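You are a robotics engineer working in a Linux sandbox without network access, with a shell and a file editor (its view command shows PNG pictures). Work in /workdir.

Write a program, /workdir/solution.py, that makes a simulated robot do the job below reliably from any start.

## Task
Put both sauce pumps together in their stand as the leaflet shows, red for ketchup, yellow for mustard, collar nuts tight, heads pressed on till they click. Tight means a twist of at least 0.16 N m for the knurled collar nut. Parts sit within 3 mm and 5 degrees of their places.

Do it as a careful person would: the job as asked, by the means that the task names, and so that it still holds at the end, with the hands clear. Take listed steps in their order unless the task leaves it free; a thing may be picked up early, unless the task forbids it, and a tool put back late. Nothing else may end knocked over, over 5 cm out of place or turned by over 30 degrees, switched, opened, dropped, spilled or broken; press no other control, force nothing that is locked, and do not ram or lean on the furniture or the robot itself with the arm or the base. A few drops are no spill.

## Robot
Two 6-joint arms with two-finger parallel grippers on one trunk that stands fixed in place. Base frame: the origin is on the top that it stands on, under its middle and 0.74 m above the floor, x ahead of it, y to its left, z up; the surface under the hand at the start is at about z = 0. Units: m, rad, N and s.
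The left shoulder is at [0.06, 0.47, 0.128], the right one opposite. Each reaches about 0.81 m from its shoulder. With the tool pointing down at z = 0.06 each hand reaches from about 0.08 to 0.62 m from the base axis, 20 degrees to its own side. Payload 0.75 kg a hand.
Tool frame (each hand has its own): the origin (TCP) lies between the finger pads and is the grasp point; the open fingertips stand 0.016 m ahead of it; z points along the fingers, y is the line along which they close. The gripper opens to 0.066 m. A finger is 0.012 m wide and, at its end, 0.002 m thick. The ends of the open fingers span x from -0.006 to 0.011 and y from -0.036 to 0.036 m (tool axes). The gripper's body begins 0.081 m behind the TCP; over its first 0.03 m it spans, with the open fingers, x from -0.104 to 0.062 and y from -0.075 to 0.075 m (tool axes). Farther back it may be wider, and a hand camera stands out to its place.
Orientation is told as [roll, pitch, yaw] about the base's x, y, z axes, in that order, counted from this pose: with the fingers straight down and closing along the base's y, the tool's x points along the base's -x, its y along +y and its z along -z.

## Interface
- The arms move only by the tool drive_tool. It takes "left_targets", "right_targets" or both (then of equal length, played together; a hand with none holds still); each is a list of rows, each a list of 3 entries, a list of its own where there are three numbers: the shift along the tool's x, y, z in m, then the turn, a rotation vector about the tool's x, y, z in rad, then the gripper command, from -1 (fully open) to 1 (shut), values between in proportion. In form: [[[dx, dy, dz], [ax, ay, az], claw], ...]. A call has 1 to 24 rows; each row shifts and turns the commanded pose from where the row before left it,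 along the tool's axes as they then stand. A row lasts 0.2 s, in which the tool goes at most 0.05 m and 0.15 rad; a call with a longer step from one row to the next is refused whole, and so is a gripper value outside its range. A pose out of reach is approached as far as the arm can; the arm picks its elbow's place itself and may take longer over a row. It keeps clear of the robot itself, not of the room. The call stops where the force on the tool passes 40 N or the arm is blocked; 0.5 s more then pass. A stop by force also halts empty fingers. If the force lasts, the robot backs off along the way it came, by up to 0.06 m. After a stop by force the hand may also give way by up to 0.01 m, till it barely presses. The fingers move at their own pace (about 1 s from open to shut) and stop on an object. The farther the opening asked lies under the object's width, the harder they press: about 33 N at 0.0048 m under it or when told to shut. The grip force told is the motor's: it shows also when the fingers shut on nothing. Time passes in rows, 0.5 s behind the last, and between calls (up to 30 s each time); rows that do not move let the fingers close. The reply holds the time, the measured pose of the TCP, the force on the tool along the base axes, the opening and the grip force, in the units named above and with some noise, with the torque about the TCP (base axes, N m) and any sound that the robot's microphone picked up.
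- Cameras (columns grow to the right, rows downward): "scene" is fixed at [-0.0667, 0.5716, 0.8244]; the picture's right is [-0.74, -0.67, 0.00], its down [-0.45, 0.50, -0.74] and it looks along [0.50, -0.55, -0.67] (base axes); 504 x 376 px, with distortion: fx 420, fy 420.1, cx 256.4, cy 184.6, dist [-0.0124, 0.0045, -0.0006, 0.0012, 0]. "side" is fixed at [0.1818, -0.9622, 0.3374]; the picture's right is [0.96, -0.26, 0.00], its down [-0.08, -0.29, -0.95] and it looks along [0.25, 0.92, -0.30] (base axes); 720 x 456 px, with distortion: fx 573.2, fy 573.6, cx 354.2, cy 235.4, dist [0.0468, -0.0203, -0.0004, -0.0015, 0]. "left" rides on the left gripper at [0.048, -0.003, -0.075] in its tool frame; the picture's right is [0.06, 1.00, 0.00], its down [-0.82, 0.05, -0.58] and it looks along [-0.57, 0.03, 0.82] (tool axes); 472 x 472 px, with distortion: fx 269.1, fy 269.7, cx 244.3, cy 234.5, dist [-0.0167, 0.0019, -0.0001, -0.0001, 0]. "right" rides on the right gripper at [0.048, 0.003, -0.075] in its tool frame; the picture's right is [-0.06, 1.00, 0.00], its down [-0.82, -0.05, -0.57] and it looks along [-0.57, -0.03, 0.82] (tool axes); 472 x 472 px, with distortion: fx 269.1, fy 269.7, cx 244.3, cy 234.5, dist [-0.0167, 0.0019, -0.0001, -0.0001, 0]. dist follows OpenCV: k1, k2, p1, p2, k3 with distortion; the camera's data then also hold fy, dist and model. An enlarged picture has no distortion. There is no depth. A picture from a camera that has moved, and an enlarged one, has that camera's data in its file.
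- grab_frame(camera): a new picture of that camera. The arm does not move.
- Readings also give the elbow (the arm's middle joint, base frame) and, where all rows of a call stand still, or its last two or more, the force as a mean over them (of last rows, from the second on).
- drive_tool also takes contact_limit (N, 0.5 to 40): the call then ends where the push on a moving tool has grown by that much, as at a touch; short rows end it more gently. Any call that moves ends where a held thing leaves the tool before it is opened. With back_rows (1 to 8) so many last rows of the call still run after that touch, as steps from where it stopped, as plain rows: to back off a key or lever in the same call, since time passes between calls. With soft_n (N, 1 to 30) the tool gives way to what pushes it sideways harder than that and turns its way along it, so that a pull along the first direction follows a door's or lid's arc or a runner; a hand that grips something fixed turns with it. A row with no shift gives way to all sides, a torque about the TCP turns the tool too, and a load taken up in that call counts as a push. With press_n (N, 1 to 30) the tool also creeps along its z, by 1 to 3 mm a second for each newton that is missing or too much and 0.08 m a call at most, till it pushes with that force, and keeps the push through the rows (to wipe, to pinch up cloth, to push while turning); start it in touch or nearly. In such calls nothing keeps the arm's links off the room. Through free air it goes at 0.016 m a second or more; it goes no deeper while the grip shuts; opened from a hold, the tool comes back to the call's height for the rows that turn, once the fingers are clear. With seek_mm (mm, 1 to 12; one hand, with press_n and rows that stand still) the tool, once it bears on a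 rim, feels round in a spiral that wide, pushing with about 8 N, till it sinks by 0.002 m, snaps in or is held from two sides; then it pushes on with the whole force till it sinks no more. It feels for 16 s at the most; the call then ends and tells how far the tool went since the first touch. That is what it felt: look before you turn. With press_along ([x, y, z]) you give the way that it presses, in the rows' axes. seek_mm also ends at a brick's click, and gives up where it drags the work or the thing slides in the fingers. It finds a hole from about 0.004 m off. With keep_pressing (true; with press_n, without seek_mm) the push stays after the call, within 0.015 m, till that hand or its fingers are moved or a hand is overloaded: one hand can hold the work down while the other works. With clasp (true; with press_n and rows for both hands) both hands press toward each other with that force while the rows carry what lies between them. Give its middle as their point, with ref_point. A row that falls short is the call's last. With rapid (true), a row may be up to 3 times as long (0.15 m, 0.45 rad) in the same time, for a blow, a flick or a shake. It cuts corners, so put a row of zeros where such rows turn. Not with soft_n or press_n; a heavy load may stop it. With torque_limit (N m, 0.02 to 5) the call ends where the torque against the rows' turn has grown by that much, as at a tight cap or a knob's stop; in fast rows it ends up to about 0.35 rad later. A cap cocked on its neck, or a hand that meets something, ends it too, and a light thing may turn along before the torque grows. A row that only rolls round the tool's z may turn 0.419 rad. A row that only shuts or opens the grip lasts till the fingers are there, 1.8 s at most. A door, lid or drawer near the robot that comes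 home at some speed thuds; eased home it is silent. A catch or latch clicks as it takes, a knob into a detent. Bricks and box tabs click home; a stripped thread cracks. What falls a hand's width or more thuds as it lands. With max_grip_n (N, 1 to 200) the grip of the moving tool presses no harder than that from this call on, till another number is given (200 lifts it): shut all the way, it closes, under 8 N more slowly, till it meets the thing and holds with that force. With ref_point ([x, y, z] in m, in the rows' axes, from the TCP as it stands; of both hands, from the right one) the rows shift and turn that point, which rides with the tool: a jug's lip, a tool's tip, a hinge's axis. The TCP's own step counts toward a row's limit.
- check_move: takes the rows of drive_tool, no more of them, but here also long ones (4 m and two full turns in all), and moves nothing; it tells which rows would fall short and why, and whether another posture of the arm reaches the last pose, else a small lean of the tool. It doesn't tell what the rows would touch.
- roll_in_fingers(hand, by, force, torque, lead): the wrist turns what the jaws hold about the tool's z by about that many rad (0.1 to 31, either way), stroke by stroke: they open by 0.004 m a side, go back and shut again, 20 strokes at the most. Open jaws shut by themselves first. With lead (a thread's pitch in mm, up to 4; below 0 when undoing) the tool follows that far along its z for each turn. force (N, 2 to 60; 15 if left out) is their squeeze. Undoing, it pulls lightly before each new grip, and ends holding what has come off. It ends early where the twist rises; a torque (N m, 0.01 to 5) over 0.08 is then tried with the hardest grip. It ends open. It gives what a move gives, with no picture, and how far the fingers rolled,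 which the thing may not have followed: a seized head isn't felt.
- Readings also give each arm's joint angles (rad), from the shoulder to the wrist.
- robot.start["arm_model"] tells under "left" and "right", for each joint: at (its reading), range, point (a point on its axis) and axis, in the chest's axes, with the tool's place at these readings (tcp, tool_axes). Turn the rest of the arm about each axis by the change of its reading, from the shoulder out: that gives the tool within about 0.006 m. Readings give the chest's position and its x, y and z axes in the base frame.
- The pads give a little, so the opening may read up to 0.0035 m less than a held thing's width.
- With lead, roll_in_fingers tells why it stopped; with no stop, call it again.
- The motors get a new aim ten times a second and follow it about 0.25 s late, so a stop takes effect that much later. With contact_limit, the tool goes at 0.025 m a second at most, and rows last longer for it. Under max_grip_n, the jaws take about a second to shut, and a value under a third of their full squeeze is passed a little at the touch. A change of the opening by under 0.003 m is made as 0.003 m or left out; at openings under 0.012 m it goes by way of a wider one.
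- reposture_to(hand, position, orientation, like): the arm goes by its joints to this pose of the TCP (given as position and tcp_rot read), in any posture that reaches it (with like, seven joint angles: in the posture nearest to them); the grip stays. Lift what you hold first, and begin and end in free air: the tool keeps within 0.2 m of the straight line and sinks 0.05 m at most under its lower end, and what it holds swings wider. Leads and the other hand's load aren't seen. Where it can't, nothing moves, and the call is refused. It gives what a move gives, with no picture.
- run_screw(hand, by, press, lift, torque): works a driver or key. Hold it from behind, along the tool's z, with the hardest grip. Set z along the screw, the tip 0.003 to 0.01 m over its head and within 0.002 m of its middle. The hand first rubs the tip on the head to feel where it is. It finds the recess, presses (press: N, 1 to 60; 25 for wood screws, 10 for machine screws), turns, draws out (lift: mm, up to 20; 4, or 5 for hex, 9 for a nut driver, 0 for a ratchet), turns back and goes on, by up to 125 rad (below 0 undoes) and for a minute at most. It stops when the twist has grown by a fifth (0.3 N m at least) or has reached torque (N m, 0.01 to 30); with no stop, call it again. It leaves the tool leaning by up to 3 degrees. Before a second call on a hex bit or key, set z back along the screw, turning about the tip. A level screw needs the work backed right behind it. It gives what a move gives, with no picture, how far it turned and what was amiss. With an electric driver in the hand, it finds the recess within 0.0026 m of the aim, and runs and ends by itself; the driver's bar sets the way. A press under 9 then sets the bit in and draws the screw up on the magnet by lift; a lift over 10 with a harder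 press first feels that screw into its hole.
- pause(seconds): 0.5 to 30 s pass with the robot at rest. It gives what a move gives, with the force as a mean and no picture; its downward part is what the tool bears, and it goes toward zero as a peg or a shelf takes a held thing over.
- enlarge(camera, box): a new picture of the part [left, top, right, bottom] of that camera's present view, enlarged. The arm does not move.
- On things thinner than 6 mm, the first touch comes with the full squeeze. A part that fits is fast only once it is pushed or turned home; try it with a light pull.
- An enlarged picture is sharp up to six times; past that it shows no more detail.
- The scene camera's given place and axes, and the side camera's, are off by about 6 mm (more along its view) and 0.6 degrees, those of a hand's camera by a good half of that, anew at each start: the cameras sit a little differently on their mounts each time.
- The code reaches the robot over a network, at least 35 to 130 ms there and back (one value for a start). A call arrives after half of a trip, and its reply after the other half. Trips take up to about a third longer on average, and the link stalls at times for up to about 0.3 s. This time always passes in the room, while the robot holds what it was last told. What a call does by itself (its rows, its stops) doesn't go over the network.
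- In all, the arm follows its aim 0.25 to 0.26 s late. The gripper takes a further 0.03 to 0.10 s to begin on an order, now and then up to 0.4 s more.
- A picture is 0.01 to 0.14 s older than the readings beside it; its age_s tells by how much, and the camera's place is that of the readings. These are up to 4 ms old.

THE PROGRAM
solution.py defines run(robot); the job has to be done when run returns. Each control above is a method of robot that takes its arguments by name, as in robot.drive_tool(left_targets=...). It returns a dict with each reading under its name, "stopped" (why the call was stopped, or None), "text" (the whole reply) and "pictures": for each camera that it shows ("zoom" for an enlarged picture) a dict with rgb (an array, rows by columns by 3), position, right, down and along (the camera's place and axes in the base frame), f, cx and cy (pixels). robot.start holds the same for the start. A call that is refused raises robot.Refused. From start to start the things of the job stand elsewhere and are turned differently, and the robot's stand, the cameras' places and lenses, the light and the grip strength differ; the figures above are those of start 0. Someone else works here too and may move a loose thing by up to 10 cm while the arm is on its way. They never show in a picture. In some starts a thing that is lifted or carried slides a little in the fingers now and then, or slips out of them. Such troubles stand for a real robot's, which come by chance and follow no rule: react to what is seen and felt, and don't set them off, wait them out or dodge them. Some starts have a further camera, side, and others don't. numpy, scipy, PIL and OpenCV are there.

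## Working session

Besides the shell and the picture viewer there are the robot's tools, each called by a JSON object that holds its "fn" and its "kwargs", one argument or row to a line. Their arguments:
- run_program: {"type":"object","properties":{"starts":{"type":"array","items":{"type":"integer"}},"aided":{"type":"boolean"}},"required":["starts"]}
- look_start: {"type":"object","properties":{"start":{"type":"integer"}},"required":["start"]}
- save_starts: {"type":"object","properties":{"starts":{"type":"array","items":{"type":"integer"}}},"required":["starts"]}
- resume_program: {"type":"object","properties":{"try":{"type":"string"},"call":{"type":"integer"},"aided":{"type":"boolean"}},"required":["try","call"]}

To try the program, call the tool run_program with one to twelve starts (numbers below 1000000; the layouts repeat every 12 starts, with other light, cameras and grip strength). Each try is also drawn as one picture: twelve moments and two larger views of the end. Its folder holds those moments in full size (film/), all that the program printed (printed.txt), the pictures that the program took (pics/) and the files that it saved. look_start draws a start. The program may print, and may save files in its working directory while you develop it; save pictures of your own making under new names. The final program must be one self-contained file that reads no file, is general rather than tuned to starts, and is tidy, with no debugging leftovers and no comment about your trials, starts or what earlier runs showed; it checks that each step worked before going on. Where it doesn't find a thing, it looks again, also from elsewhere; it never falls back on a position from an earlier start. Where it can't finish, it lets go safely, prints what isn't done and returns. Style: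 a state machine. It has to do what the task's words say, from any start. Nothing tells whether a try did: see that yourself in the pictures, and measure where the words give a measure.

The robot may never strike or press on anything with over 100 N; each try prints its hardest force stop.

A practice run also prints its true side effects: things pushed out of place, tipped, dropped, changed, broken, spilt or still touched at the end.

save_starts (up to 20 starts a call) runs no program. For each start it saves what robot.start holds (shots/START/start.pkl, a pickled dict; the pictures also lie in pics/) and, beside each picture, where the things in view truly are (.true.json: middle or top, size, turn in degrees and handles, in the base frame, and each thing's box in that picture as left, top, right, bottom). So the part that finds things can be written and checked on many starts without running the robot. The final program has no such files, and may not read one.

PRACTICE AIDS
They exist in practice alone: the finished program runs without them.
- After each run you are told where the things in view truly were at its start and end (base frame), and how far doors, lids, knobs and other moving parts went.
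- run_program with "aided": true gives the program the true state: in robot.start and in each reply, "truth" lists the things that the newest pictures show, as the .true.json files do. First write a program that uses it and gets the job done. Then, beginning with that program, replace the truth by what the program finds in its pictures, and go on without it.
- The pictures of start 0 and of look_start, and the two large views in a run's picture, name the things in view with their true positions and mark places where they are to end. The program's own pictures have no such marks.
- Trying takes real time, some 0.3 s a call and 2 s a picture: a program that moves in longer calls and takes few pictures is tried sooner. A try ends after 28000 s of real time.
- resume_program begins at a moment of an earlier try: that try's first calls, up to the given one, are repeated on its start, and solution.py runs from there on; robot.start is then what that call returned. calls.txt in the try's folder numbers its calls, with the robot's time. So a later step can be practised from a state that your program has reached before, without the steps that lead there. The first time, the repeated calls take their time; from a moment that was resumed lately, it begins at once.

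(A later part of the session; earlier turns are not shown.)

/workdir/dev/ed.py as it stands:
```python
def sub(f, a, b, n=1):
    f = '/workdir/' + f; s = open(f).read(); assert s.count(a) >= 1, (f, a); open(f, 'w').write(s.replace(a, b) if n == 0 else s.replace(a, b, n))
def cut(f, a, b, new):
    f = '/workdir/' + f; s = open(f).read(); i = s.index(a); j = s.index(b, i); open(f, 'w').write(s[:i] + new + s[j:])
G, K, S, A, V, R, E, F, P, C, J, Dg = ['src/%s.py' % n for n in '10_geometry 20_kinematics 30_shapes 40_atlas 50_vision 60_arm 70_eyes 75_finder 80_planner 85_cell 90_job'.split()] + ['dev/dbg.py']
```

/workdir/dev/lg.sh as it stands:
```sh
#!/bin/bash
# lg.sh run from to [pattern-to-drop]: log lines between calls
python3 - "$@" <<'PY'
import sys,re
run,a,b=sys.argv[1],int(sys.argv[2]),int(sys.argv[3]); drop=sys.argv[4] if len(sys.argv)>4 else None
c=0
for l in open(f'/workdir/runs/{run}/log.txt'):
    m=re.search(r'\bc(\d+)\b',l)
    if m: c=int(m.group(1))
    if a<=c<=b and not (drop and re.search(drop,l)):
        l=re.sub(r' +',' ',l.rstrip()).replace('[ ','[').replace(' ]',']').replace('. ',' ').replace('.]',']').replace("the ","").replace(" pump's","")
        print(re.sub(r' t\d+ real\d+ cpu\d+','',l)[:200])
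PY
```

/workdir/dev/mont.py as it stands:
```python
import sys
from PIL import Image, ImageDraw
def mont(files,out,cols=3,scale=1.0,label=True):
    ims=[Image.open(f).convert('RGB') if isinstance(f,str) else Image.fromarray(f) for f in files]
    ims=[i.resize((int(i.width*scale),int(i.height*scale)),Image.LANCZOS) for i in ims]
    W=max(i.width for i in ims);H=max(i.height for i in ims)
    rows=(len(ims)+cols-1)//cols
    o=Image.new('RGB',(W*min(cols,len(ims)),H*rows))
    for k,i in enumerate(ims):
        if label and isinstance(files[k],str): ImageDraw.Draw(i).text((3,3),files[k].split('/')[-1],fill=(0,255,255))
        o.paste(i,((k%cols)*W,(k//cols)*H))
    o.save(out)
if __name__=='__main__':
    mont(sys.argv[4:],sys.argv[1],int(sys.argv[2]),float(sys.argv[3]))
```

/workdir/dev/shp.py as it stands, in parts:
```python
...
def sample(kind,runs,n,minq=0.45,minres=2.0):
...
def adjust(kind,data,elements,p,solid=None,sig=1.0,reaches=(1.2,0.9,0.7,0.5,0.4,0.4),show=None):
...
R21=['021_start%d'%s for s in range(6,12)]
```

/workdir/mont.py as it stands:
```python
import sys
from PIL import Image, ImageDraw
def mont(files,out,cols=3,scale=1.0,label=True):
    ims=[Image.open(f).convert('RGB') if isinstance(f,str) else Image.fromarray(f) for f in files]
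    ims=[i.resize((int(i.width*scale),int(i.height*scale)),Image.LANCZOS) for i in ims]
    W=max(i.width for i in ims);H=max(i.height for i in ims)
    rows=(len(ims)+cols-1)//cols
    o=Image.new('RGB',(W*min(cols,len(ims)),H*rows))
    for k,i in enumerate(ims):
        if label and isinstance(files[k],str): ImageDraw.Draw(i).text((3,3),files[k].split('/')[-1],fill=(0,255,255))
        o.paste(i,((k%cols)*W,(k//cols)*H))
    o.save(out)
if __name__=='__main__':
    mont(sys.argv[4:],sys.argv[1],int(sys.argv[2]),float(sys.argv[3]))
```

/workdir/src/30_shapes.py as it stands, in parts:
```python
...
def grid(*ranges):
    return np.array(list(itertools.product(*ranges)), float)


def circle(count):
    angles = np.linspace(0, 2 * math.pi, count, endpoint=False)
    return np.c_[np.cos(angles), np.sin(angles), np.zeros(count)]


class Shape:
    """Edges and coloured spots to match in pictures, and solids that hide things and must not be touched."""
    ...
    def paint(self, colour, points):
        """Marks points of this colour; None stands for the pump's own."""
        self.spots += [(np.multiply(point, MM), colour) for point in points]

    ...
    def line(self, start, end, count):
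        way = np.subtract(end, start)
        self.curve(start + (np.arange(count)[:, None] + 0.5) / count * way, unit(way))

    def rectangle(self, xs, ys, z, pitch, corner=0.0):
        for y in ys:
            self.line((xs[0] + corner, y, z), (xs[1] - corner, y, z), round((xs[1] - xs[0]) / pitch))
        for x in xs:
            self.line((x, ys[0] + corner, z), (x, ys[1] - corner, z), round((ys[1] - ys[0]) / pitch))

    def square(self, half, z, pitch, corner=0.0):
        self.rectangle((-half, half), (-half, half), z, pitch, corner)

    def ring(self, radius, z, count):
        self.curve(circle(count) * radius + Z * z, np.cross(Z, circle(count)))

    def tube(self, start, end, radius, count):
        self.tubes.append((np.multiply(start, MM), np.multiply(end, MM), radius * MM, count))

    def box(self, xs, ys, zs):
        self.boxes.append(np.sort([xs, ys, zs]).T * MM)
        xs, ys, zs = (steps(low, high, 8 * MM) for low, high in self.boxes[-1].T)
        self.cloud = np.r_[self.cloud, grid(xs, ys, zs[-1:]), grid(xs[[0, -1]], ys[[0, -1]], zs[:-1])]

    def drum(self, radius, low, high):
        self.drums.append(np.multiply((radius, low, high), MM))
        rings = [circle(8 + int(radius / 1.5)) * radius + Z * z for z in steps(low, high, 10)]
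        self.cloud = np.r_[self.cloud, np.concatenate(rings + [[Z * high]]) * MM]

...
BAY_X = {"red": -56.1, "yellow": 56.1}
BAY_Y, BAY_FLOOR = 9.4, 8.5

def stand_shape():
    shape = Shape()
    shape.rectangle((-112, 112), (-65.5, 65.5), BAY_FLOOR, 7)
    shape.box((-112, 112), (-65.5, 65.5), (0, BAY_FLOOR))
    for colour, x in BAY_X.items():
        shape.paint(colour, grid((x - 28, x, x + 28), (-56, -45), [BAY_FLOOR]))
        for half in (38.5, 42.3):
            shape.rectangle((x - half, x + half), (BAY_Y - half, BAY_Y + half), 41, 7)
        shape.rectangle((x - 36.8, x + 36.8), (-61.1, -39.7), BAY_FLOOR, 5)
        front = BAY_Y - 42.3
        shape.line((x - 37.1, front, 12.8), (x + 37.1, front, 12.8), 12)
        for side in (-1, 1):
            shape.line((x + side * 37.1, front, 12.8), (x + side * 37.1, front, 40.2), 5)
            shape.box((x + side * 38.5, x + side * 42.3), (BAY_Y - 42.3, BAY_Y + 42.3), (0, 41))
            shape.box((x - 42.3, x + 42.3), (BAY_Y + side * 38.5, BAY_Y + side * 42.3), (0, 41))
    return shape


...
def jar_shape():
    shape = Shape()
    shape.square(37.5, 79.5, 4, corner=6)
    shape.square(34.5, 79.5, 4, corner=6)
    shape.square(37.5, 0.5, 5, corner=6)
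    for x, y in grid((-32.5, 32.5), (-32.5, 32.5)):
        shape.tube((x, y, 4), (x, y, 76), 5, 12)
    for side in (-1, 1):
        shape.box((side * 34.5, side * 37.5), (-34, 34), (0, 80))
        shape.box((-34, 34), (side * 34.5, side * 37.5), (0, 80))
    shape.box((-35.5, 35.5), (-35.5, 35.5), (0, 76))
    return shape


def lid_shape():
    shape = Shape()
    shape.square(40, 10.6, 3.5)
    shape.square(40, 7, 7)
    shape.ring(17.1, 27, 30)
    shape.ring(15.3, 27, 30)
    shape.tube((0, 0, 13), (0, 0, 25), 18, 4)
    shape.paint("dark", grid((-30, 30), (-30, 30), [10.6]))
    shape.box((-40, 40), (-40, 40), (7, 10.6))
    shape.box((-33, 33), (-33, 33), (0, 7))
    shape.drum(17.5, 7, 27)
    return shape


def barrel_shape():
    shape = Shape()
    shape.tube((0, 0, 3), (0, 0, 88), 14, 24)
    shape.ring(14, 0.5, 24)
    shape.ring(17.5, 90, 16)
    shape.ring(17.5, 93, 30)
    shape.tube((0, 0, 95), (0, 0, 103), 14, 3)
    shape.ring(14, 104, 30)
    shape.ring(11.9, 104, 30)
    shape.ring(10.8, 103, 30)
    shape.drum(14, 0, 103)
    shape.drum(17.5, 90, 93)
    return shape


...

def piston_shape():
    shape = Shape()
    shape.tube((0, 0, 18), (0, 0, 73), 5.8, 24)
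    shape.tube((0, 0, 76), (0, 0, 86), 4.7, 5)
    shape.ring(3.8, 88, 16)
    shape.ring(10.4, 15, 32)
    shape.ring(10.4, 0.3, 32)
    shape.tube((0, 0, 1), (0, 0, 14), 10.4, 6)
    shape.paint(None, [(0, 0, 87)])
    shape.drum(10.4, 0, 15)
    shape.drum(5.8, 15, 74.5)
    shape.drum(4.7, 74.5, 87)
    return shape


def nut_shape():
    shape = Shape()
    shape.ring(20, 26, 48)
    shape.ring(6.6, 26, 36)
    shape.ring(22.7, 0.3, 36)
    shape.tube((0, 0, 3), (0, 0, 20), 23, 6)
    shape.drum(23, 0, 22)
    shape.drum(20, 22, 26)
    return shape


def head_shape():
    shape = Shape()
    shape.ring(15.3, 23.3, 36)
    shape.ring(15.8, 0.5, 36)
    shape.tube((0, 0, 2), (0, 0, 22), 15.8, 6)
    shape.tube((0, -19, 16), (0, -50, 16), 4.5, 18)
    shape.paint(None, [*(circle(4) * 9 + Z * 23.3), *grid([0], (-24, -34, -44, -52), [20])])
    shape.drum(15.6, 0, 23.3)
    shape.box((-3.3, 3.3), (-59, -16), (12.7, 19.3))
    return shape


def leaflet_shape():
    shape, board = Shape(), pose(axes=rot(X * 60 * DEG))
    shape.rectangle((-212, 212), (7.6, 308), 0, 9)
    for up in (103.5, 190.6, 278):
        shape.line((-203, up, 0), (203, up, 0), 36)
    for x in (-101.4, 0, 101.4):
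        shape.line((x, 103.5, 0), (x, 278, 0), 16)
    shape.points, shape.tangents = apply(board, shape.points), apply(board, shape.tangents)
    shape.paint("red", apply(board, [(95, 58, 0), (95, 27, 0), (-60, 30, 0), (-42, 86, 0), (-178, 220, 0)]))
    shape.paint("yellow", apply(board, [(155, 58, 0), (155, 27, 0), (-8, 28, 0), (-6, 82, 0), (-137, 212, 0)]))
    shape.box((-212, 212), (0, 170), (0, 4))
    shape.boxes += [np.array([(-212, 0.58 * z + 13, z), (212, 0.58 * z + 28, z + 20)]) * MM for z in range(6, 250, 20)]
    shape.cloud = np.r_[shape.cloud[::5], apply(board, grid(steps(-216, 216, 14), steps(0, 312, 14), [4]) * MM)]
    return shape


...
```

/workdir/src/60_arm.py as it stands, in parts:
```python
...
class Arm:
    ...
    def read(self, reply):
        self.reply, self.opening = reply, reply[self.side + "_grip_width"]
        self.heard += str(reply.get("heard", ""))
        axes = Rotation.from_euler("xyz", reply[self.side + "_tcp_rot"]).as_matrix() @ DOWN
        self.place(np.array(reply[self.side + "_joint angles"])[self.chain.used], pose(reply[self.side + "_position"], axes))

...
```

View /workdir/v/a.png

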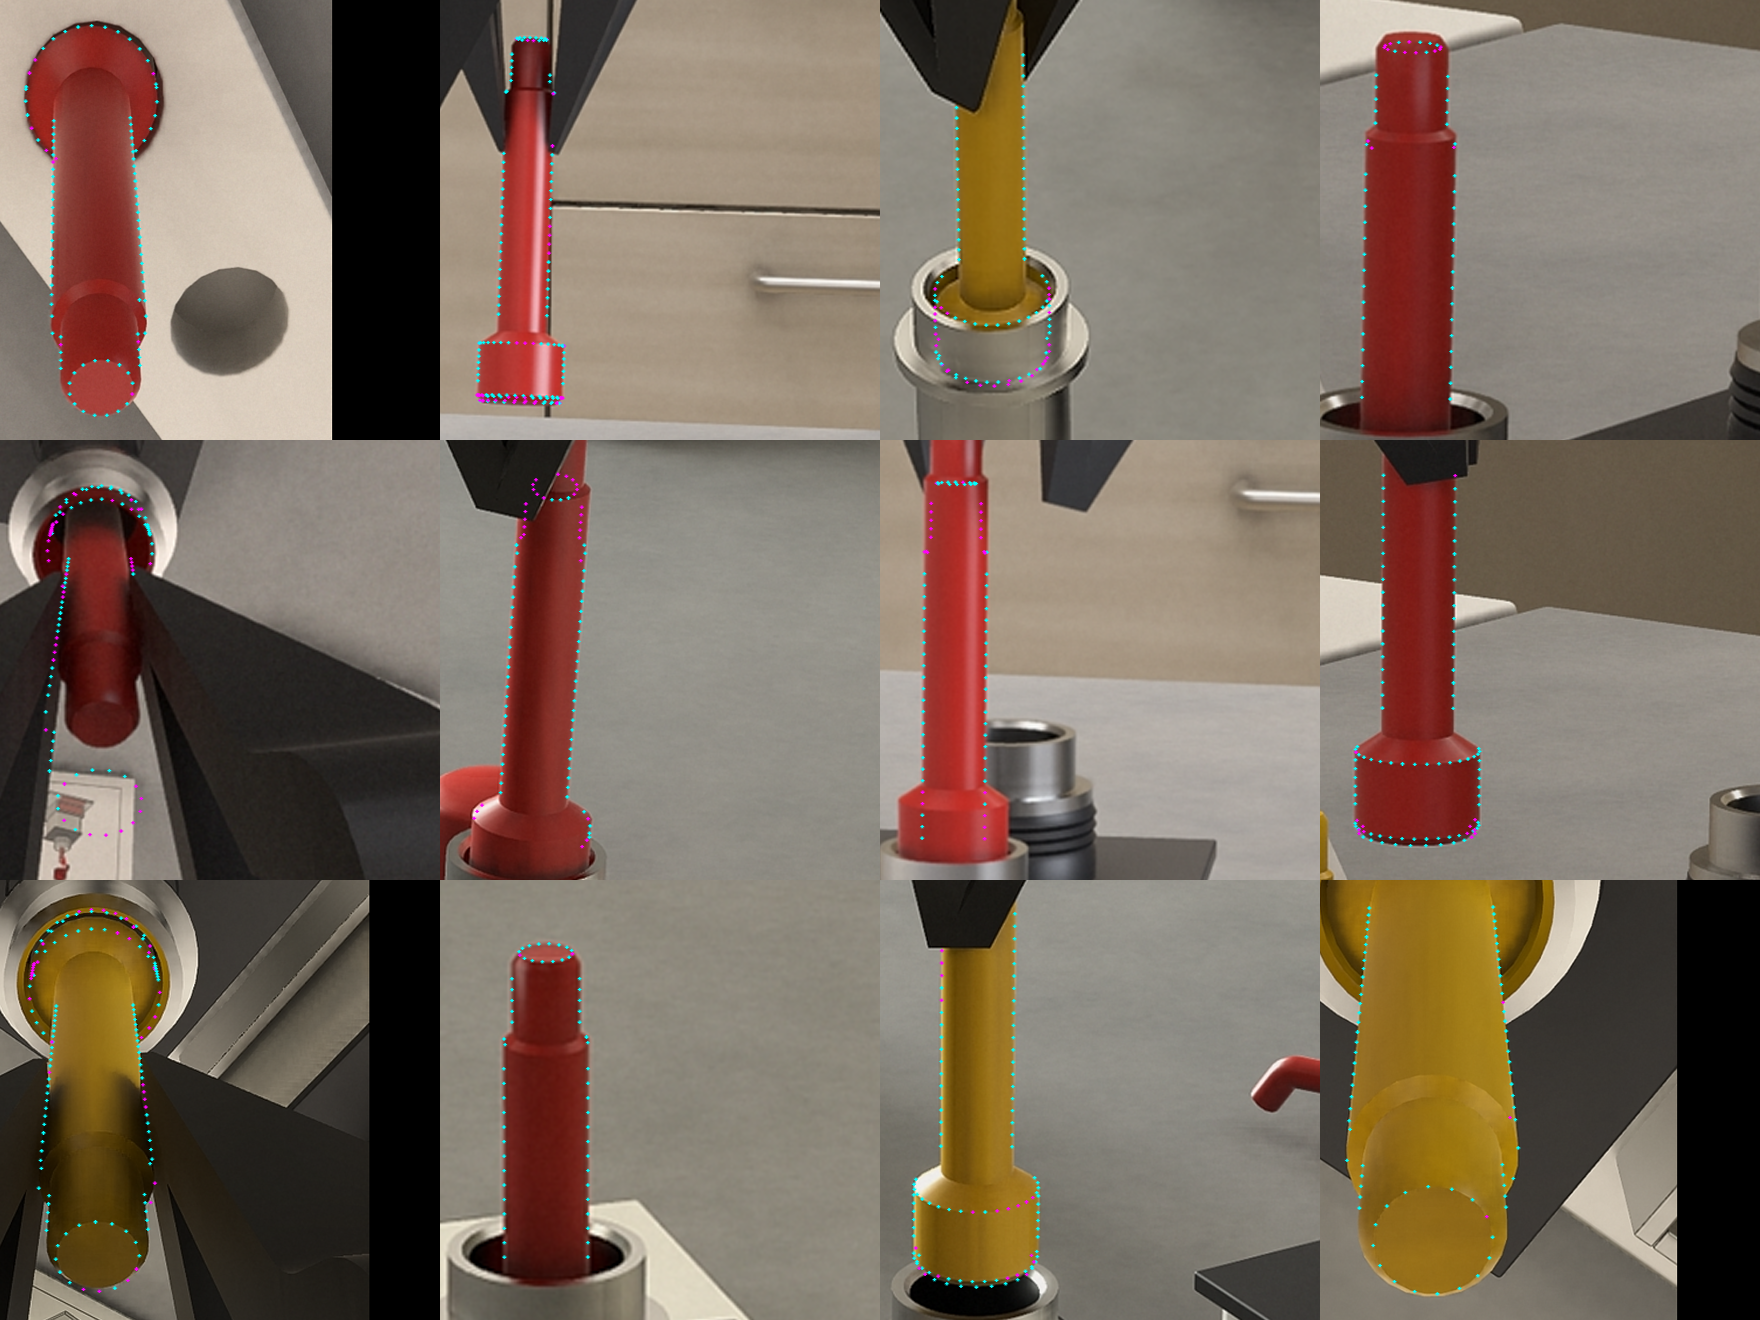

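```bash
cd /workdir && cat > /tmp/s3.py <<'E'
exec(open('/workdir/dev/shp.py').read())
d=sample('piston',R21,60,0.68,2.5)
s=Shape(); s.drum(10.2,1,14); s.drum(5.8,14,74); s.drum(4.5,74,87)
adjust('piston',d,['tube((0,0,20),(0,0,72),rr,24)','tube((0,0,77),(0,0,85),rt,5)','ring(r88,88,16)','ring(rh,zh,32)','ring(rb,zl,32)','tube((0,0,3),(0,0,13),rh,6)','ring(rr,zs,16)'],dict(rr=5.87,rt=4.7,r88=3.72,rh=10.35,zh=14,zl=0.6,rb=10.1,zs=74.5),solid=s)
d=sample('barrel',R21,70,0.6,2.5)
adjust('barrel',d,['tube((0,0,3),(0,0,88),r,24)','ring(rb,zb,24)','ring(rf,z1,16)','ring(rf,z2,30)','tube((0,0,95),(0,0,103),rt,3)','ring(rt,104,30)','ring(rc,104,30)','ring(ri,zi,30)'],dict(r=14,rb=14,zb=.5,rf=17.5,z1=90,z2=93,rt=14,rc=11.9,ri=10.8,zi=103),show=12)
d=sample('lid',R21,70,0.55,2.0)
adjust('lid',d,['square(40,z1,3.5)','square(h2,z2,7)','ring(r1,27,30)','ring(r2,27,30)','tube((0,0,13),(0,0,25),r3,4)','square(h3,0,7)'],dict(z1=10.6,z2=7,h2=40,r1=17.1,r2=15.3,r3=18,h3=33))
d=sample('nut',R21,60,0.55,1.5)
adjust('nut',d,['ring(r1,26,48)','ring(r2,26,36)','ring(r3,z3,36)','tube((0,0,3),(0,0,20),r4,6)'],dict(r1=20,r2=6.6,r3=22.7,z3=.3,r4=23))
d=sample('jar',R21,60,0.55,1.5)
adjust('jar',d,['square(h1,z1,4,corner=6)','square(h2,z1,4,corner=6)','square(h3,0.5,5,corner=6)']+['tube((%d*c,%d*c,4),(%d*c,%d*c,76),r,12)'%(a,b,a,b) for a in (-1,1) for b in (-1,1)],dict(h1=37.5,h2=34.5,z1=79.5,h3=37.5,c=32.5,r=5))
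d=sample('spring',R21,60,0.45,2.5)
adjust('spring',d,['tube((0,0,2),(0,0,54),r,20)','ring(r2,55,30)','ring(r2,z0,30)'],dict(r=9.75,r2=9.75,z0=1))
d=sample('stand',R21,60,0.55,1.0)
adjust('stand',d,['rectangle((-a,a),(-b,b),8.5,7)']+[e.replace('@',sg) for sg in '+-' for e in ['rectangle((@56.1-h1,@56.1+h1),(y-h1,y+h1),z,7)','rectangle((@56.1-h2,@56.1+h2),(y-h2,y+h2),z,7)','rectangle((@56.1-l,@56.1+l),(l1,l2),8.5,5)','line((@56.1-w,y-h2,w1),(@56.1+w,y-h2,w1),12)']],dict(a=112,b=65.5,h1=38.5,h2=42.3,y=9.4,z=41,l=36.8,l1=-61.1,l2=-39.7,w=37.1,w1=12.8))
d=sample('rack',R21,50,0.5,1.0)
adjust('rack',d,['rectangle((a,b),(-w,w),z,4)','line((c,-w,5),(c,w,5),12)','line((b,w,5),(c,w,5),10)','line((b,-w,5),(c,-w,5),10)','line((a,w,0),(c,w,0),24)','line((a,-w,0),(c,-w,0),24)'],dict(a=-91.7,b=50.4,c=90.4,w=24,z=19.5))
E
time python3 /tmp/s3.py
```

```text
piston 60 q 0.83 min 0.66 depth change -0.03% rr=5.85(0.01) rt=4.68(0.02) r88=3.71(0.02) rh=10.27(0.02) zh=14.55(0.16) zl=1.07(0.19) rb=10.12(0.04) zs=75.14(0.06)
  support tube((0,0,20),(0,0,72) 0.89/2361 | tube((0,0,77),(0,0,85) 0.87/466 | ring(r88,88,16) 0.81/767 | ring(rh,zh,32) 0.78/1039 | ring(rb,zl,32) 0.71/405 | tube((0,0,3),(0,0,13), 0.87/388 | ring(rr,zs,16) 0.71/254
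barrel 70 q 0.79 min 0.62 depth change 0.09% r=14.04(0.03) rb=14.06(0.06) zb=0.84(0.21) rf=17.53(0.03) z1=89.92(0.04) z2=92.93(0.03) rt=14.01(0.03) rc=11.92(0.02) ri=10.91(0.02) zi=102.65(0.02)
  support tube((0,0,3),(0,0,88), 0.79/888 | ring(rb,zb,24) 0.81/236 | ring(rf,z1,16) 0.72/548 | ring(rf,z2,30) 0.89/1316 | tube((0,0,95),(0,0,103 0.81/383 | ring(rt,104,30) 0.80/1721 | ring(rc,104,30) 0.82/1747 | ring(ri,zi,30) 0.70/1694
lid 70 q 0.83 min 0.62 depth change -0.01% z1=10.62(0.03) z2=7.10(0.04) h2=40.04(0.02) r1=17.21(0.02) r2=15.34(0.02) r3=17.98(0.02) h3=33.00(1.00)
  support square(40,z1,3.5) 0.93/4323 | square(h2,z2,7) 0.85/932 | ring(r1,27,30) 0.72/1120 | ring(r2,27,30) 0.65/1145 | tube((0,0,13),(0,0,25) 0.79/466 | square(h3,0,7) 0.00/0
nut 60 q 0.80 min 0.64 depth change -0.01% r1=20.00(0.04) r2=6.73(0.01) r3=22.61(0.05) z3=-0.06(0.05) r4=22.92(0.04)
  support ring(r1,26,48) 0.85/2428 | ring(r2,26,36) 0.83/1807 | ring(r3,z3,36) 0.59/902 | tube((0,0,3),(0,0,20), 0.82/600
jar 60 q 0.83 min 0.51 depth change -0.04% h1=37.49(0.06) h2=34.71(0.05) z1=79.30(0.13) h3=37.41(0.07) c=32.75(0.13) r=4.70(0.15)
  support square(h1,z1,4,corner= 0.83/2209 | square(h2,z1,4,corner= 0.77/1292 | square(h3,0.5,5,corner 0.89/676 | tube((-1*c,-1*c,4),(-1 0.72/269 | tube((-1*c,1*c,4),(-1* 0.83/367 | tube((1*c,-1*c,4),(1*c 0.88/432 | tube((1*c,1*c,4),(1*c, 0.83/174
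spring 60 q 0.70 min 0.40 depth change -0.02% r=9.75(0.02) r2=9.75(0.03) z0=1.48(0.23)
  support tube((0,0,2),(0,0,54), 0.71/2116 | ring(r2,55,30) 0.73/1170 | ring(r2,z0,30) 0.53/191
stand 60 q 0.89 min 0.75 depth change -0.13% a=111.77(0.07) b=64.99(0.05) h1=38.54(0.03) h2=42.35(0.03) y=9.11(0.04) z=40.79(0.05) l=36.97(0.05) l1=-61.51(0.05) l2=-39.60(0.04) w=37.10(1.00) w1=13.23(0.06)
  support rectangle((-a,a),(-b,b 0.92/1814 | rectangle((+56.1-h1,+5 0.83/694 | rectangle((+56.1-h2,+5 0.84/854 | rectangle((+56.1-l,+56 0.94/952 | line((+56.1-w,y-h2,w1) 0.89/268 | rectangle((-56.1-h1,-5 0.81/785 | rectangle((-56.1-h2,-5 0.81/977 | rectangle((-56.1-l,-56 0.95/968 | line((-56.1-w,y-h2,w1) 0.90/175Traceback (most recent call last):
  File "/tmp/s3.py", line 18, in <module>
    adjust('rack',d,['rectangle((a,b),(-w,w),z,4)','line((c,-w,5),(c,w,5),12)','line((b,w,5),(c,w,5),10)','line((b,-w,5),(c,-w,5),10)','line((a,w,0),(c,w,0),24)','line((a,-w,0),(c,-w,0),24)'],dict(a=-91.7,b=50.4,c=90.4,w=24,z=19.5))
    ~~~~~~^^^^^^^^^^^^^^^^^^^^^^^^^^^^^^^^^^^^^^^^^^^^^^^^^^^^^^^^^^^^^^^^^^^^^^^^^^^^^^^^^^^^^^^^^^^^^^^^^^^^^^^^^^^^^^^^^^^^^^^^^^^^^^^^^^^^^^^^^^^^^^^^^^^^^^^^^^^^^^^^^^^^^^^^^^^^^^^^^^^^^^^^^^^^^^^^^^^^^^^^^^^^^^^^^^^^^^^^^^^^^^
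  File "<string>", line 45, in adjust
ValueError: operands could not be broadcast together with shapes (174,3) (176,3) 

real	0m59.582s
user	0m56.894s
sys	0m1.885s
```

View /workdir/v/a.png

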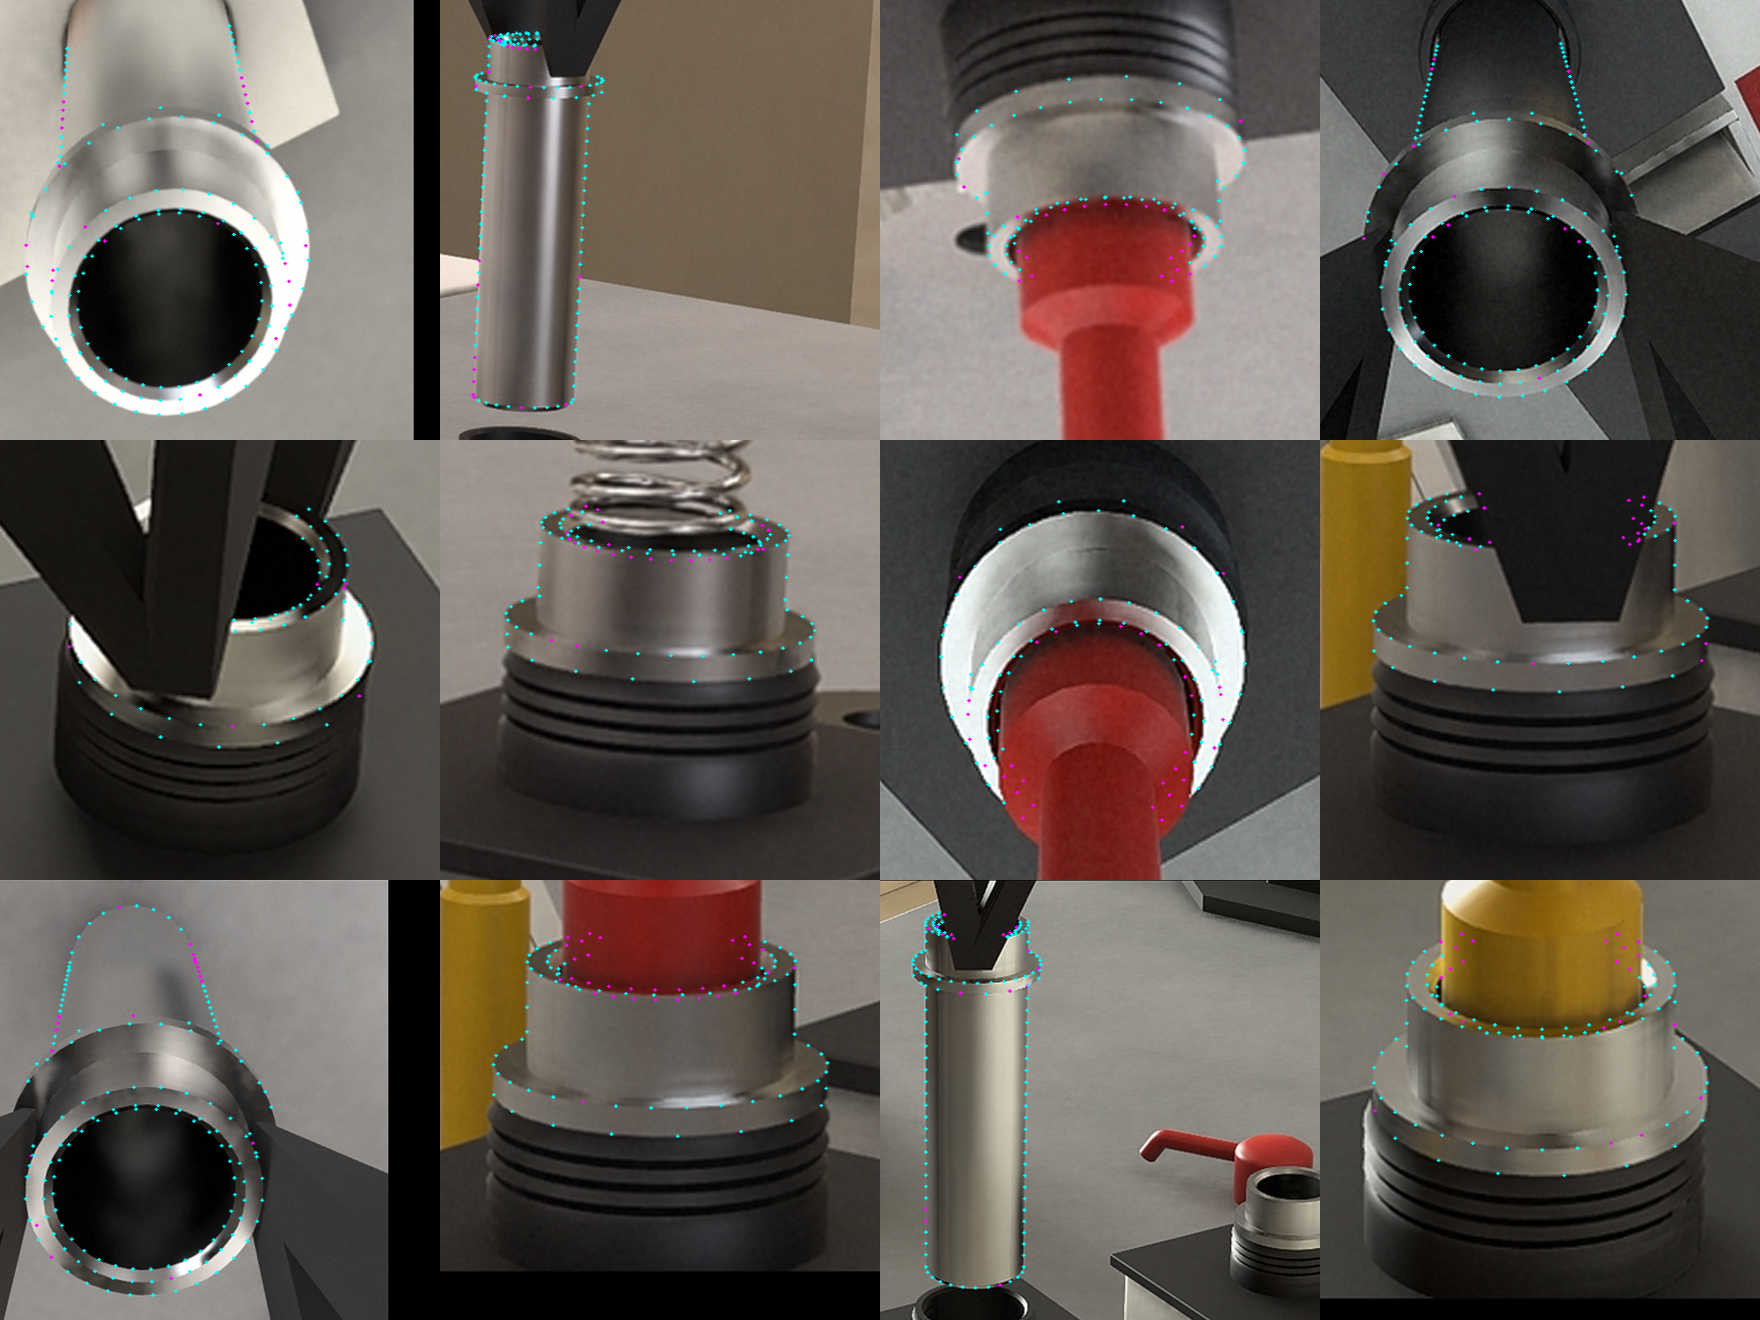

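```bash
cd /workdir && python3 - <<'E'
exec(open('dev/ed.py').read())
sub(S,"BAY_Y, BAY_FLOOR = 9.4, 8.5","BAY_Y, BAY_FLOOR = 9.1, 8.5")
sub(S,"shape.rectangle((-112, 112), (-65.5, 65.5), BAY_FLOOR, 7)","shape.rectangle((-111.8, 111.8), (-65, 65), BAY_FLOOR, 7)")
sub(S,"shape.box((-112, 112), (-65.5, 65.5), (0, BAY_FLOOR))","shape.box((-111.8, 111.8), (-65, 65), (0, BAY_FLOOR))")
sub(S,"(BAY_Y - half, BAY_Y + half), 41, 7)","(BAY_Y - half, BAY_Y + half), 40.8, 7)")
sub(S,"(x - 36.8, x + 36.8), (-61.1, -39.7)","(x - 37, x + 37), (-61.5, -39.6)")
sub(S,"front, 12.8)","front, 13.2)",0)
sub(S,"    shape.square(37.5, 79.5, 4, corner=6)\n    shape.square(34.5, 79.5, 4, corner=6)","    shape.square(37.5, 79.4, 4, corner=6)\n    shape.square(34.7, 79.4, 4, corner=6)")
sub(S,"shape.ring(17.1, 27, 30)","shape.ring(17.2, 27, 30)")
sub(S,"shape.ring(10.8, 103, 30)","shape.ring(10.9, 102.7, 30)")
cut(S,"def piston_shape():","def nut_shape():",'''def piston_shape():
    shape = Shape()
    shape.tube((0, 0, 20), (0, 0, 73), 5.85, 24)
    shape.tube((0, 0, 77), (0, 0, 86), 4.7, 5)
    shape.ring(3.7, 88, 16)
    shape.ring(5.85, 75, 16)
    shape.ring(10.3, 14.3, 32)
    shape.ring(10.1, 0.7, 32)
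    shape.tube((0, 0, 2), (0, 0, 13), 10.3, 6)
    shape.paint(None, [(0, 0, 87)])
    shape.drum(10.3, 0.5, 14.3)
    shape.drum(5.85, 14.3, 75)
    shape.drum(4.7, 75, 87)
    return shape


''')
sub(S,"shape.ring(6.6, 26, 36)\n    shape.ring(22.7, 0.3, 36)\n    shape.tube((0, 0, 3), (0, 0, 20), 23, 6)","shape.ring(6.7, 26, 36)\n    shape.ring(22.6, 0, 36)\n    shape.tube((0, 0, 3), (0, 0, 20), 22.9, 6)")
cut(S,"def head_shape():","def leaflet_shape():",'''def head_shape():
    shape = Shape()
    shape.ring(15.6, 21.2, 36)
    shape.ring(16, 0, 36)
    shape.tube((0, 0, 2), (0, 0, 19), 16, 6)
    shape.tube((0, -19, 16.2), (0, -48, 14.7), 3.9, 18)
    shape.paint(None, [*(circle(4) * 9 + Z * 23), *grid([0], (-24, -33, -42, -50), [19])])
    shape.drum(15.8, 0, 21)
    shape.drum(11.5, 21, 23.6)
    shape.box((-3, 3), (-49, -16), (12.6, 18.4))
    shape.box((-3, 3), (-59, -49), (5, 17))
    return shape


''')
E
dev/lg.sh 021_start10 143 182 'drive' | cut -c1-130 | head -50
```

```text
STATE verify c143 yellow jar
 fit c144 ri x2.0 -stand n112 q0.77 b3 s0.7 [-0 0.1 -0.3 0 0.1 -0]
 fit c145 si x6.0 -stand n145 q0.78 b1 s2.2 [-0.1 -0 0.7 0.3 -0.1 0]
 fit c146 le x6.0 -stand n174 q0.72 b1 s1.0 [-0 0 0.4 -0.1 0 0]
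 fit c144 ri x2.0 yjar n124 q0.77 b5 s1.8 [-0.3 0.8 -0.8 -0.2 -0.1 0]
 fit c145 si x6.0 yjar n141 q0.76 b1 s1.9 [-0.1 -0.5 -1.1 0.1 -0 -0.1]
 fit c146 le x6.0 yjar n162 q0.80 b1 s2.9 [-0.1 1.1 1.4 0.1 0.1 0]
 LOOK c146 ri+si+le stand:0.76 jar:0.77
 RESULT yellow jar [56.3 9.5 9.4] lean 0.3
 TRUTH sauce jar [302 -238 49] yaw -76.0 tilt 0 | mine [300.1 -238.6 8.8] yaw -76.0 lean 0.0 stand [-76.0]
STATE choose c146
STATE reach c146 red lid right tilt 0 az 56 -> red jar
 fit c149 ri x1.0 -stand n44 q0.94 b2 s1.4 [-1.4 0.4 -0.2 -0 -0.1 -0.1]
 fit c149 ri x1.0 rhead n100 q0.75 b1 s1.8 [0.8 -0 0.8 0.1 -0.2 0.4]
 fit c149 ri x1.0 rlid n182 q0.91 b1 s1.1 [-0.4 0.4 0.2 -0 -0 -0.1]
 LOOK c149 ri stand:0.94 head:0.75 lid:0.91
 fit c150 ri x2.7 rlid n182 q0.92 b1 s1.4 [0.2 0.4 -0 -0.1 0.1 -0.1]
 LOOK c150 ri lid:0.92
 fit c152 ri x1.9 rlid n175 q0.84 b3 s0.8 [-0.3 0 -0.4 0 0.1 -0]
 LOOK c152 ri lid:0.84
 fit c154 ri x1.7 rlid n157 q0.89 b2 s0.7 [-0.2 -0.2 -0.1 -0 0 -0.1]
 LOOK c154 ri lid:0.89
 fit c156 ri x1.6 rlid n150 q0.87 b2 s0.9 [-0.4 0.1 -0.1 0 0 -0.1]
 LOOK c156 ri lid:0.87
STATE grasp c156 red lid
 fit c159 ri x1.5 rlid n141 q0.87 b7 s0.4 [-0.1 0.3 -0.1 0.1 -0.2 -0.1]
 LOOK c159 ri lid:0.87
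STATE carry c159 red lid h-7 inhand [0.5 -0.1 -1.7 0.2 -0 0] lean 0.4 miss [-121.4 146.4 -44.5] tilt 0
 fit c161 ri x1.0 -stand n67 q0.81 b2 s0.7 [0.5 0.1 -0.2 0 -0 0.1]
 LOOK c161 ri stand:0.81
 fit c162 ri x1.5 -stand n67 q0.76 b1 s0.7 [0.2 0.2 -0.1 0.1 -0 0]
 fit c163 si x5.1 -stand n47 q0.76 b1 s1.6 [0 0.2 -0.7 -0 -0 -0.1]
 fit c164 le x6.0 -stand n174 q0.74 b1 s1.2 [0.1 -0.1 0.3 -0.2 -0 0]
 fit c163 si x5.1 rjar n162 q0.76 b1 s1.2 [-0.1 -0.2 1 0 0 0]
 fit c164 le x6.0 rjar n168 q0.67 b1 s2.1 [0.3 0.3 -1.2 0.1 -0.1 -0]
 fit c162 ri x1.5 rlid n141 q0.86 b3 s0.7 [0.1 -0 -0.1 -0 0.2 0.2]
 fit c163 si x5.1 rlid n155 q0.82 b2 s1.5 [-0.6 0.1 1.4 0.1 -0.1 -0]
 fit c164 le x6.0 rlid n148 q0.81 b1 s2.5 [-0.4 1.3 3.7 0.3 0.1 0.2]
 LOOK c164 ri+si+le stand:0.75 jar:0.71 lid:0.83
 fit c166 ri x1.5 -stand n69 q0.75 b2 s0.5 [0.1 0 -0.3 0.1 0 0]
 fit c167 si x6.0 -stand n48 q0.74 b1 s1.4 [0.1 0.1 -1.3 -0 -0.1 -0.1]
 fit c168 le x6.0 -stand n175 q0.72 b1 s1.3 [0 -0.1 0.1 -0.2 -0 0]
 fit c167 si x6.0 rjar n114 q0.60 b1 s0.5 [-0 -0 0.5 -0 -0 0.1]
 fit c168 le x6.0 rjar n118 q0.60 b1 s1.5 [0.2 -0.1 -1.7 0.1 -0.1 -0.1]
 fit c166 ri x1.5 rlid n141 q0.87 b3 s0.3 [0 -0 0.2 -0 -0 -0]
 fit c167 si x6.0 rlid n153 q0.85 b2 s0.9 [-0.2 -0 1.6 -0.1 -0.2 0.1]
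 fit c168 le x6.0 rlid n147 q0.77 b1 s1.6 [-0.3 0.8 3.3 0.1 -0 0.1]
 LOOK c168 ri+si+le stand:0.74 jar:0.60 lid:0.83
STATE line_up c168 red lid h12 inhand [0.7 0 -1.8 -0.1 -0.2 0.1] lean 0.4 miss [-1 -0.6 0.8] tilt 0
STATE lower c168 red lid
```

```bash
cd /workdir && dev/lg.sh 021_start7 248 300 'fit c|drive1 \[ *-?0\. +-?0\. +-?0\.[ 1]*\]' | cut -c1-140 | head -48
```

```text
 LOOK c249 ri+si+sc stand:0.82 jar:0.65 lid:0.88
STATE line_up c249 yellow lid h3 inhand [-0 -0.1 0 0.2 -0 0.2] lean 0.1 miss [0.4 0.6 0.9] tilt 0
 c250 r drive1 [-0.3 -0.6 -0.8] miss [0.6 0.4 0.5] F [0.3 -0.9 0.7] w 34.7
 c251 r drive1 [-0.5 -0.3 -0.5] miss [0.4 0.2 -0.3] F [2.9 2.6 1.1] w 34.7
 c252 r drive1 [-0.5 -0.4 0.3] miss [-0.1 -0.3 -0.5] F [4.3 4.6 -0.4] w 34.7
 LOOK c255 ri+si+sc stand:0.82 jar:0.62 lid:0.90
STATE lower c255 yellow lid
 c256 r drive1 [0.2 0.2 -3.1] miss [-0.7 -0 0.5] F [3.2 3.5 3.7] w 34.7
 c257 r drive1 [1 0 -3.7] miss [-0.3 0.6 2.5] F [-0.1 -0.3 7.2] w 34.7
 c258 r drive1 [0.3 -0.6 -5.6] miss [-0 0.7 4.8] F [-0.2 0.2 12.1] w 34.9
 LOOK c262 ri+si+sc stand:0.78 jar:0.71 lid:0.90
STATE back_off c262 yellow lid h3 inhand [0.9 0.4 -0.8 -1.9 2.2 -0.3] lean 2.4 miss [-1.4 1.7 -4.6] tilt 1
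 c263 r drive1 [0.1 0 6.6] miss [0.2 -0.9 -0.3] F [0.6 2.1 -2.6] w 34.9
 LOOK c266 ri+si+sc stand:0.83 jar:0.61 lid:0.86
STATE line_up c266 yellow lid h3 inhand [0.8 0.5 -0.7 -2 2.2 -0.3] lean 2.0 miss [-1.8 1.7 2.2] tilt 1
 c267 r drive1 [1.3 -2 -2.1] miss [-0 -0.4 0.1] F [4.7 5 -0.2] w 34.9
 LOOK c270 ri+si+sc stand:0.79 jar:0.65 lid:0.86
STATE lower c270 yellow lid
 c271 r drive1 [-0.1 0.8 -3.3] miss [-0.2 -0.1 1.2] F [0 0.6 2.4] w 34.9
 c272 r drive1 [0.2 0.1 -4.6] miss [0.9 0.7 3.7] F [-0.1 -0.1 8.3] w 34.9
 LOOK c276 ri+si+sc stand:0.83 jar:0.81 lid:0.88
STATE back_off c276 yellow lid h3 inhand [1 0.5 -0.9 -1.8 2.7 -0.3] lean 0.2 miss [0.5 0.9 -3.2] tilt 3
 c277 r drive1 [0.1 0 5.3] miss [0.8 0.3 -0.3] F [1.5 0.9 -4.3] w 34.9
 LOOK c280 ri+si+sc stand:0.85 jar:0.64 lid:0.86
STATE line_up c280 yellow lid h3 inhand [1 0.4 -0.9 -1.7 2.6 -0.3] lean 0.2 miss [1.5 1.5 2.1] tilt 3
 c281 r drive1 [-1 -1.6 -2.1] miss [-1.6 -0.4 -0.2] F [3.8 3.9 0.8] w 34.9
 c282 r drive1 [1.6 0.5 0.2] miss [0.4 1.1 0.8] F [-3.1 -3.4 -2.1] w 34.9
 c283 r drive1 [-0.5 -1.2 -0.8] miss [0.6 1.3 0.9] F [1.9 2.3 0.4] w 34.9
 c284 r drive1 [-0.5 -1.3 -0.9] miss [-0.6 0 -0.4] F [4.7 4.9 -0.8] w 34.9
 LOOK c287 ri+si+sc stand:0.84 jar:0.64 lid:0.87
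STATE lower c287 yellow lid
 c288 r drive1 [0.5 0 -3.1] miss [-0.4 -0.4 0.9] F [-0.9 -0.5 3.7] w 34.9
 c289 r drive1 [0.5 0.6 -4] miss [0.8 0.6 3.6] F [-1 0 8] w 34.9
 LOOK c293 ri+si+sc stand:0.84 jar:0.78 lid:0.88
STATE back_off c293 yellow lid h3 inhand [1.2 0.3 -1 -1.2 3.3 -0.3] lean 0.1 miss [1 0.9 -3.2] tilt 3
 c294 r drive1 [0.1 -0 5.2] miss [-0.1 -0.7 -1] F [0.7 1.3 -3.9] w 34.7
 LOOK c297 ri+si+sc stand:0.84 jar:0.64 lid:0.86
STATE line_up c297 yellow lid h3 inhand [1.2 0.3 -1 -1.2 3.3 -0.3] lean 0.2 miss [0.7 0.7 1.2] tilt 4
STATE lower c297 yellow lid
 c298 r drive1 [-0.3 -0.7 -2.8] miss [0.5 0.7 1.9] F [-0.2 0.3 0.2] w 34.7
 c299 r drive1 [-0.5 -0.7 -4.7] miss [0.6 0.9 1.4] F [0.1 1.2 6.6] w 34.7
 c300 r drive1 [-1.1 -1.4 -4.2] miss [1.1 1.5 3.8] F [0.6 1.6 12.1] w 34.7
```

```bash
cd /workdir && python3 mont.py v/a.png 3 0.8 runs/021_start7/ov/{0253,0254,0255,0274,0275,0276}.jpg; dev/lg.sh 021_start7 225 262 'drive|stand n' | grep -E 'jar|STATE' | cut -c1-120 | head -30;  grep -E 'RESULT|TRUTH' runs/021_start7/log.txt | grep -E 'jar|lid' | sed 's/ \+/ /g' | cut -c1-150
```

```text
STATE grasp c232 yellow lid
STATE carry c235 yellow lid h-7 inhand [0.1 -0.1 -0.2 0.2 0 0.2] lean 0.3 miss [-88.6 -150.4 -42.1] tilt 0
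 fit c239 si x6.0 yjar n150 q0.89 b1 s1.8 [-0.6 -0.2 -1.9 0.1 -0.1 0.2]
 fit c240 sc x6.0 yjar n116 q0.74 b1 s1.1 [-0.2 -0 -4.3 -0 -0 0]
 LOOK c240 ri+si+sc stand:0.83 jar:0.82 lid:0.87
 fit c243 si x6.0 yjar n120 q0.63 b1 s2.2 [-0.7 -0.2 -2.4 0.1 -0.1 0.2]
 fit c244 sc x6.0 yjar n87 q0.74 b1 s1.9 [-0.1 -0.1 2.5 0 0.2 -0]
 LOOK c244 ri+si+sc stand:0.83 jar:0.68 lid:0.89
STATE line_up c244 yellow lid h12 inhand [-0 -0.1 0 0.2 0 0.2] lean 0.3 miss [-0.7 -0.4 0.1] tilt 0
STATE lower c244 yellow lid
 fit c248 si x6.0 yjar n90 q0.64 b1 s1.5 [0.7 0.1 2.4 -0 -0.1 0.1]
 fit c249 sc x6.0 yjar n80 q0.66 b1 s1.1 [-0 0.1 0.5 0.1 0 -0.1]
 LOOK c249 ri+si+sc stand:0.82 jar:0.65 lid:0.88
STATE line_up c249 yellow lid h3 inhand [-0 -0.1 0 0.2 -0 0.2] lean 0.1 miss [0.4 0.6 0.9] tilt 0
 fit c254 si x6.0 yjar n86 q0.65 b1 s1.6 [0.8 0.1 2.9 -0 -0.1 0.1]
 fit c255 sc x6.0 yjar n68 q0.59 b1 s1.4 [-0.1 0.2 -1.4 0.1 -0.1 -0]
 LOOK c255 ri+si+sc stand:0.82 jar:0.62 lid:0.90
STATE lower c255 yellow lid
 fit c261 si x6.0 yjar n80 q0.66 b2 s3.1 [-0.2 -0.7 0.1 -0.6 -0 -0.3]
 fit c262 sc x6.0 yjar n44 q0.77 b1 s1.5 [0.1 -0.3 -1.1 -0.2 -0.2 -0.2]
 LOOK c262 ri+si+sc stand:0.78 jar:0.71 lid:0.90
STATE back_off c262 yellow lid h3 inhand [0.9 0.4 -0.8 -1.9 2.2 -0.3] lean 2.4 miss [-1.4 1.7 -4.6] tilt 1
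 RESULT the red pump's jar [-56. 9.9 9.4] lean 0.3
 TRUTH sauce jar [ 284. -127. 49.] yaw -85.0 tilt 0 | mine [ 281.6 -127.6 9. ] yaw -85.5 lean 0.0 stand [-85.0]
 RESULT the yellow pump's jar [55.3 10.1 9.2] lean 0.1
 TRUTH sauce jar [ 294. -237. 49.] yaw -85.0 tilt 0 | mine [ 291. -237.9 8.7] yaw -85.5 lean 0.2 stand [-85.0]
 RESULT the red pump's lid [ 0. 0.3 73.3] lean 0.1
 TRUTH jar lid [ 284. -125. 96.] yaw -85.0 tilt 0 | mine [ 282.3 -126.1 82. ] yaw -85.7 lean 0.1 stand [-85.0]
 RESULT the yellow pump's lid [-0.6 0.9 73.3] lean 0.2
 TRUTH jar lid [ 294. -237. 96.] yaw 5.0 tilt 0 | mine [ 292.3 -237.5 81.9] yaw -85.4 lean 0.1 stand [-85.0]
```

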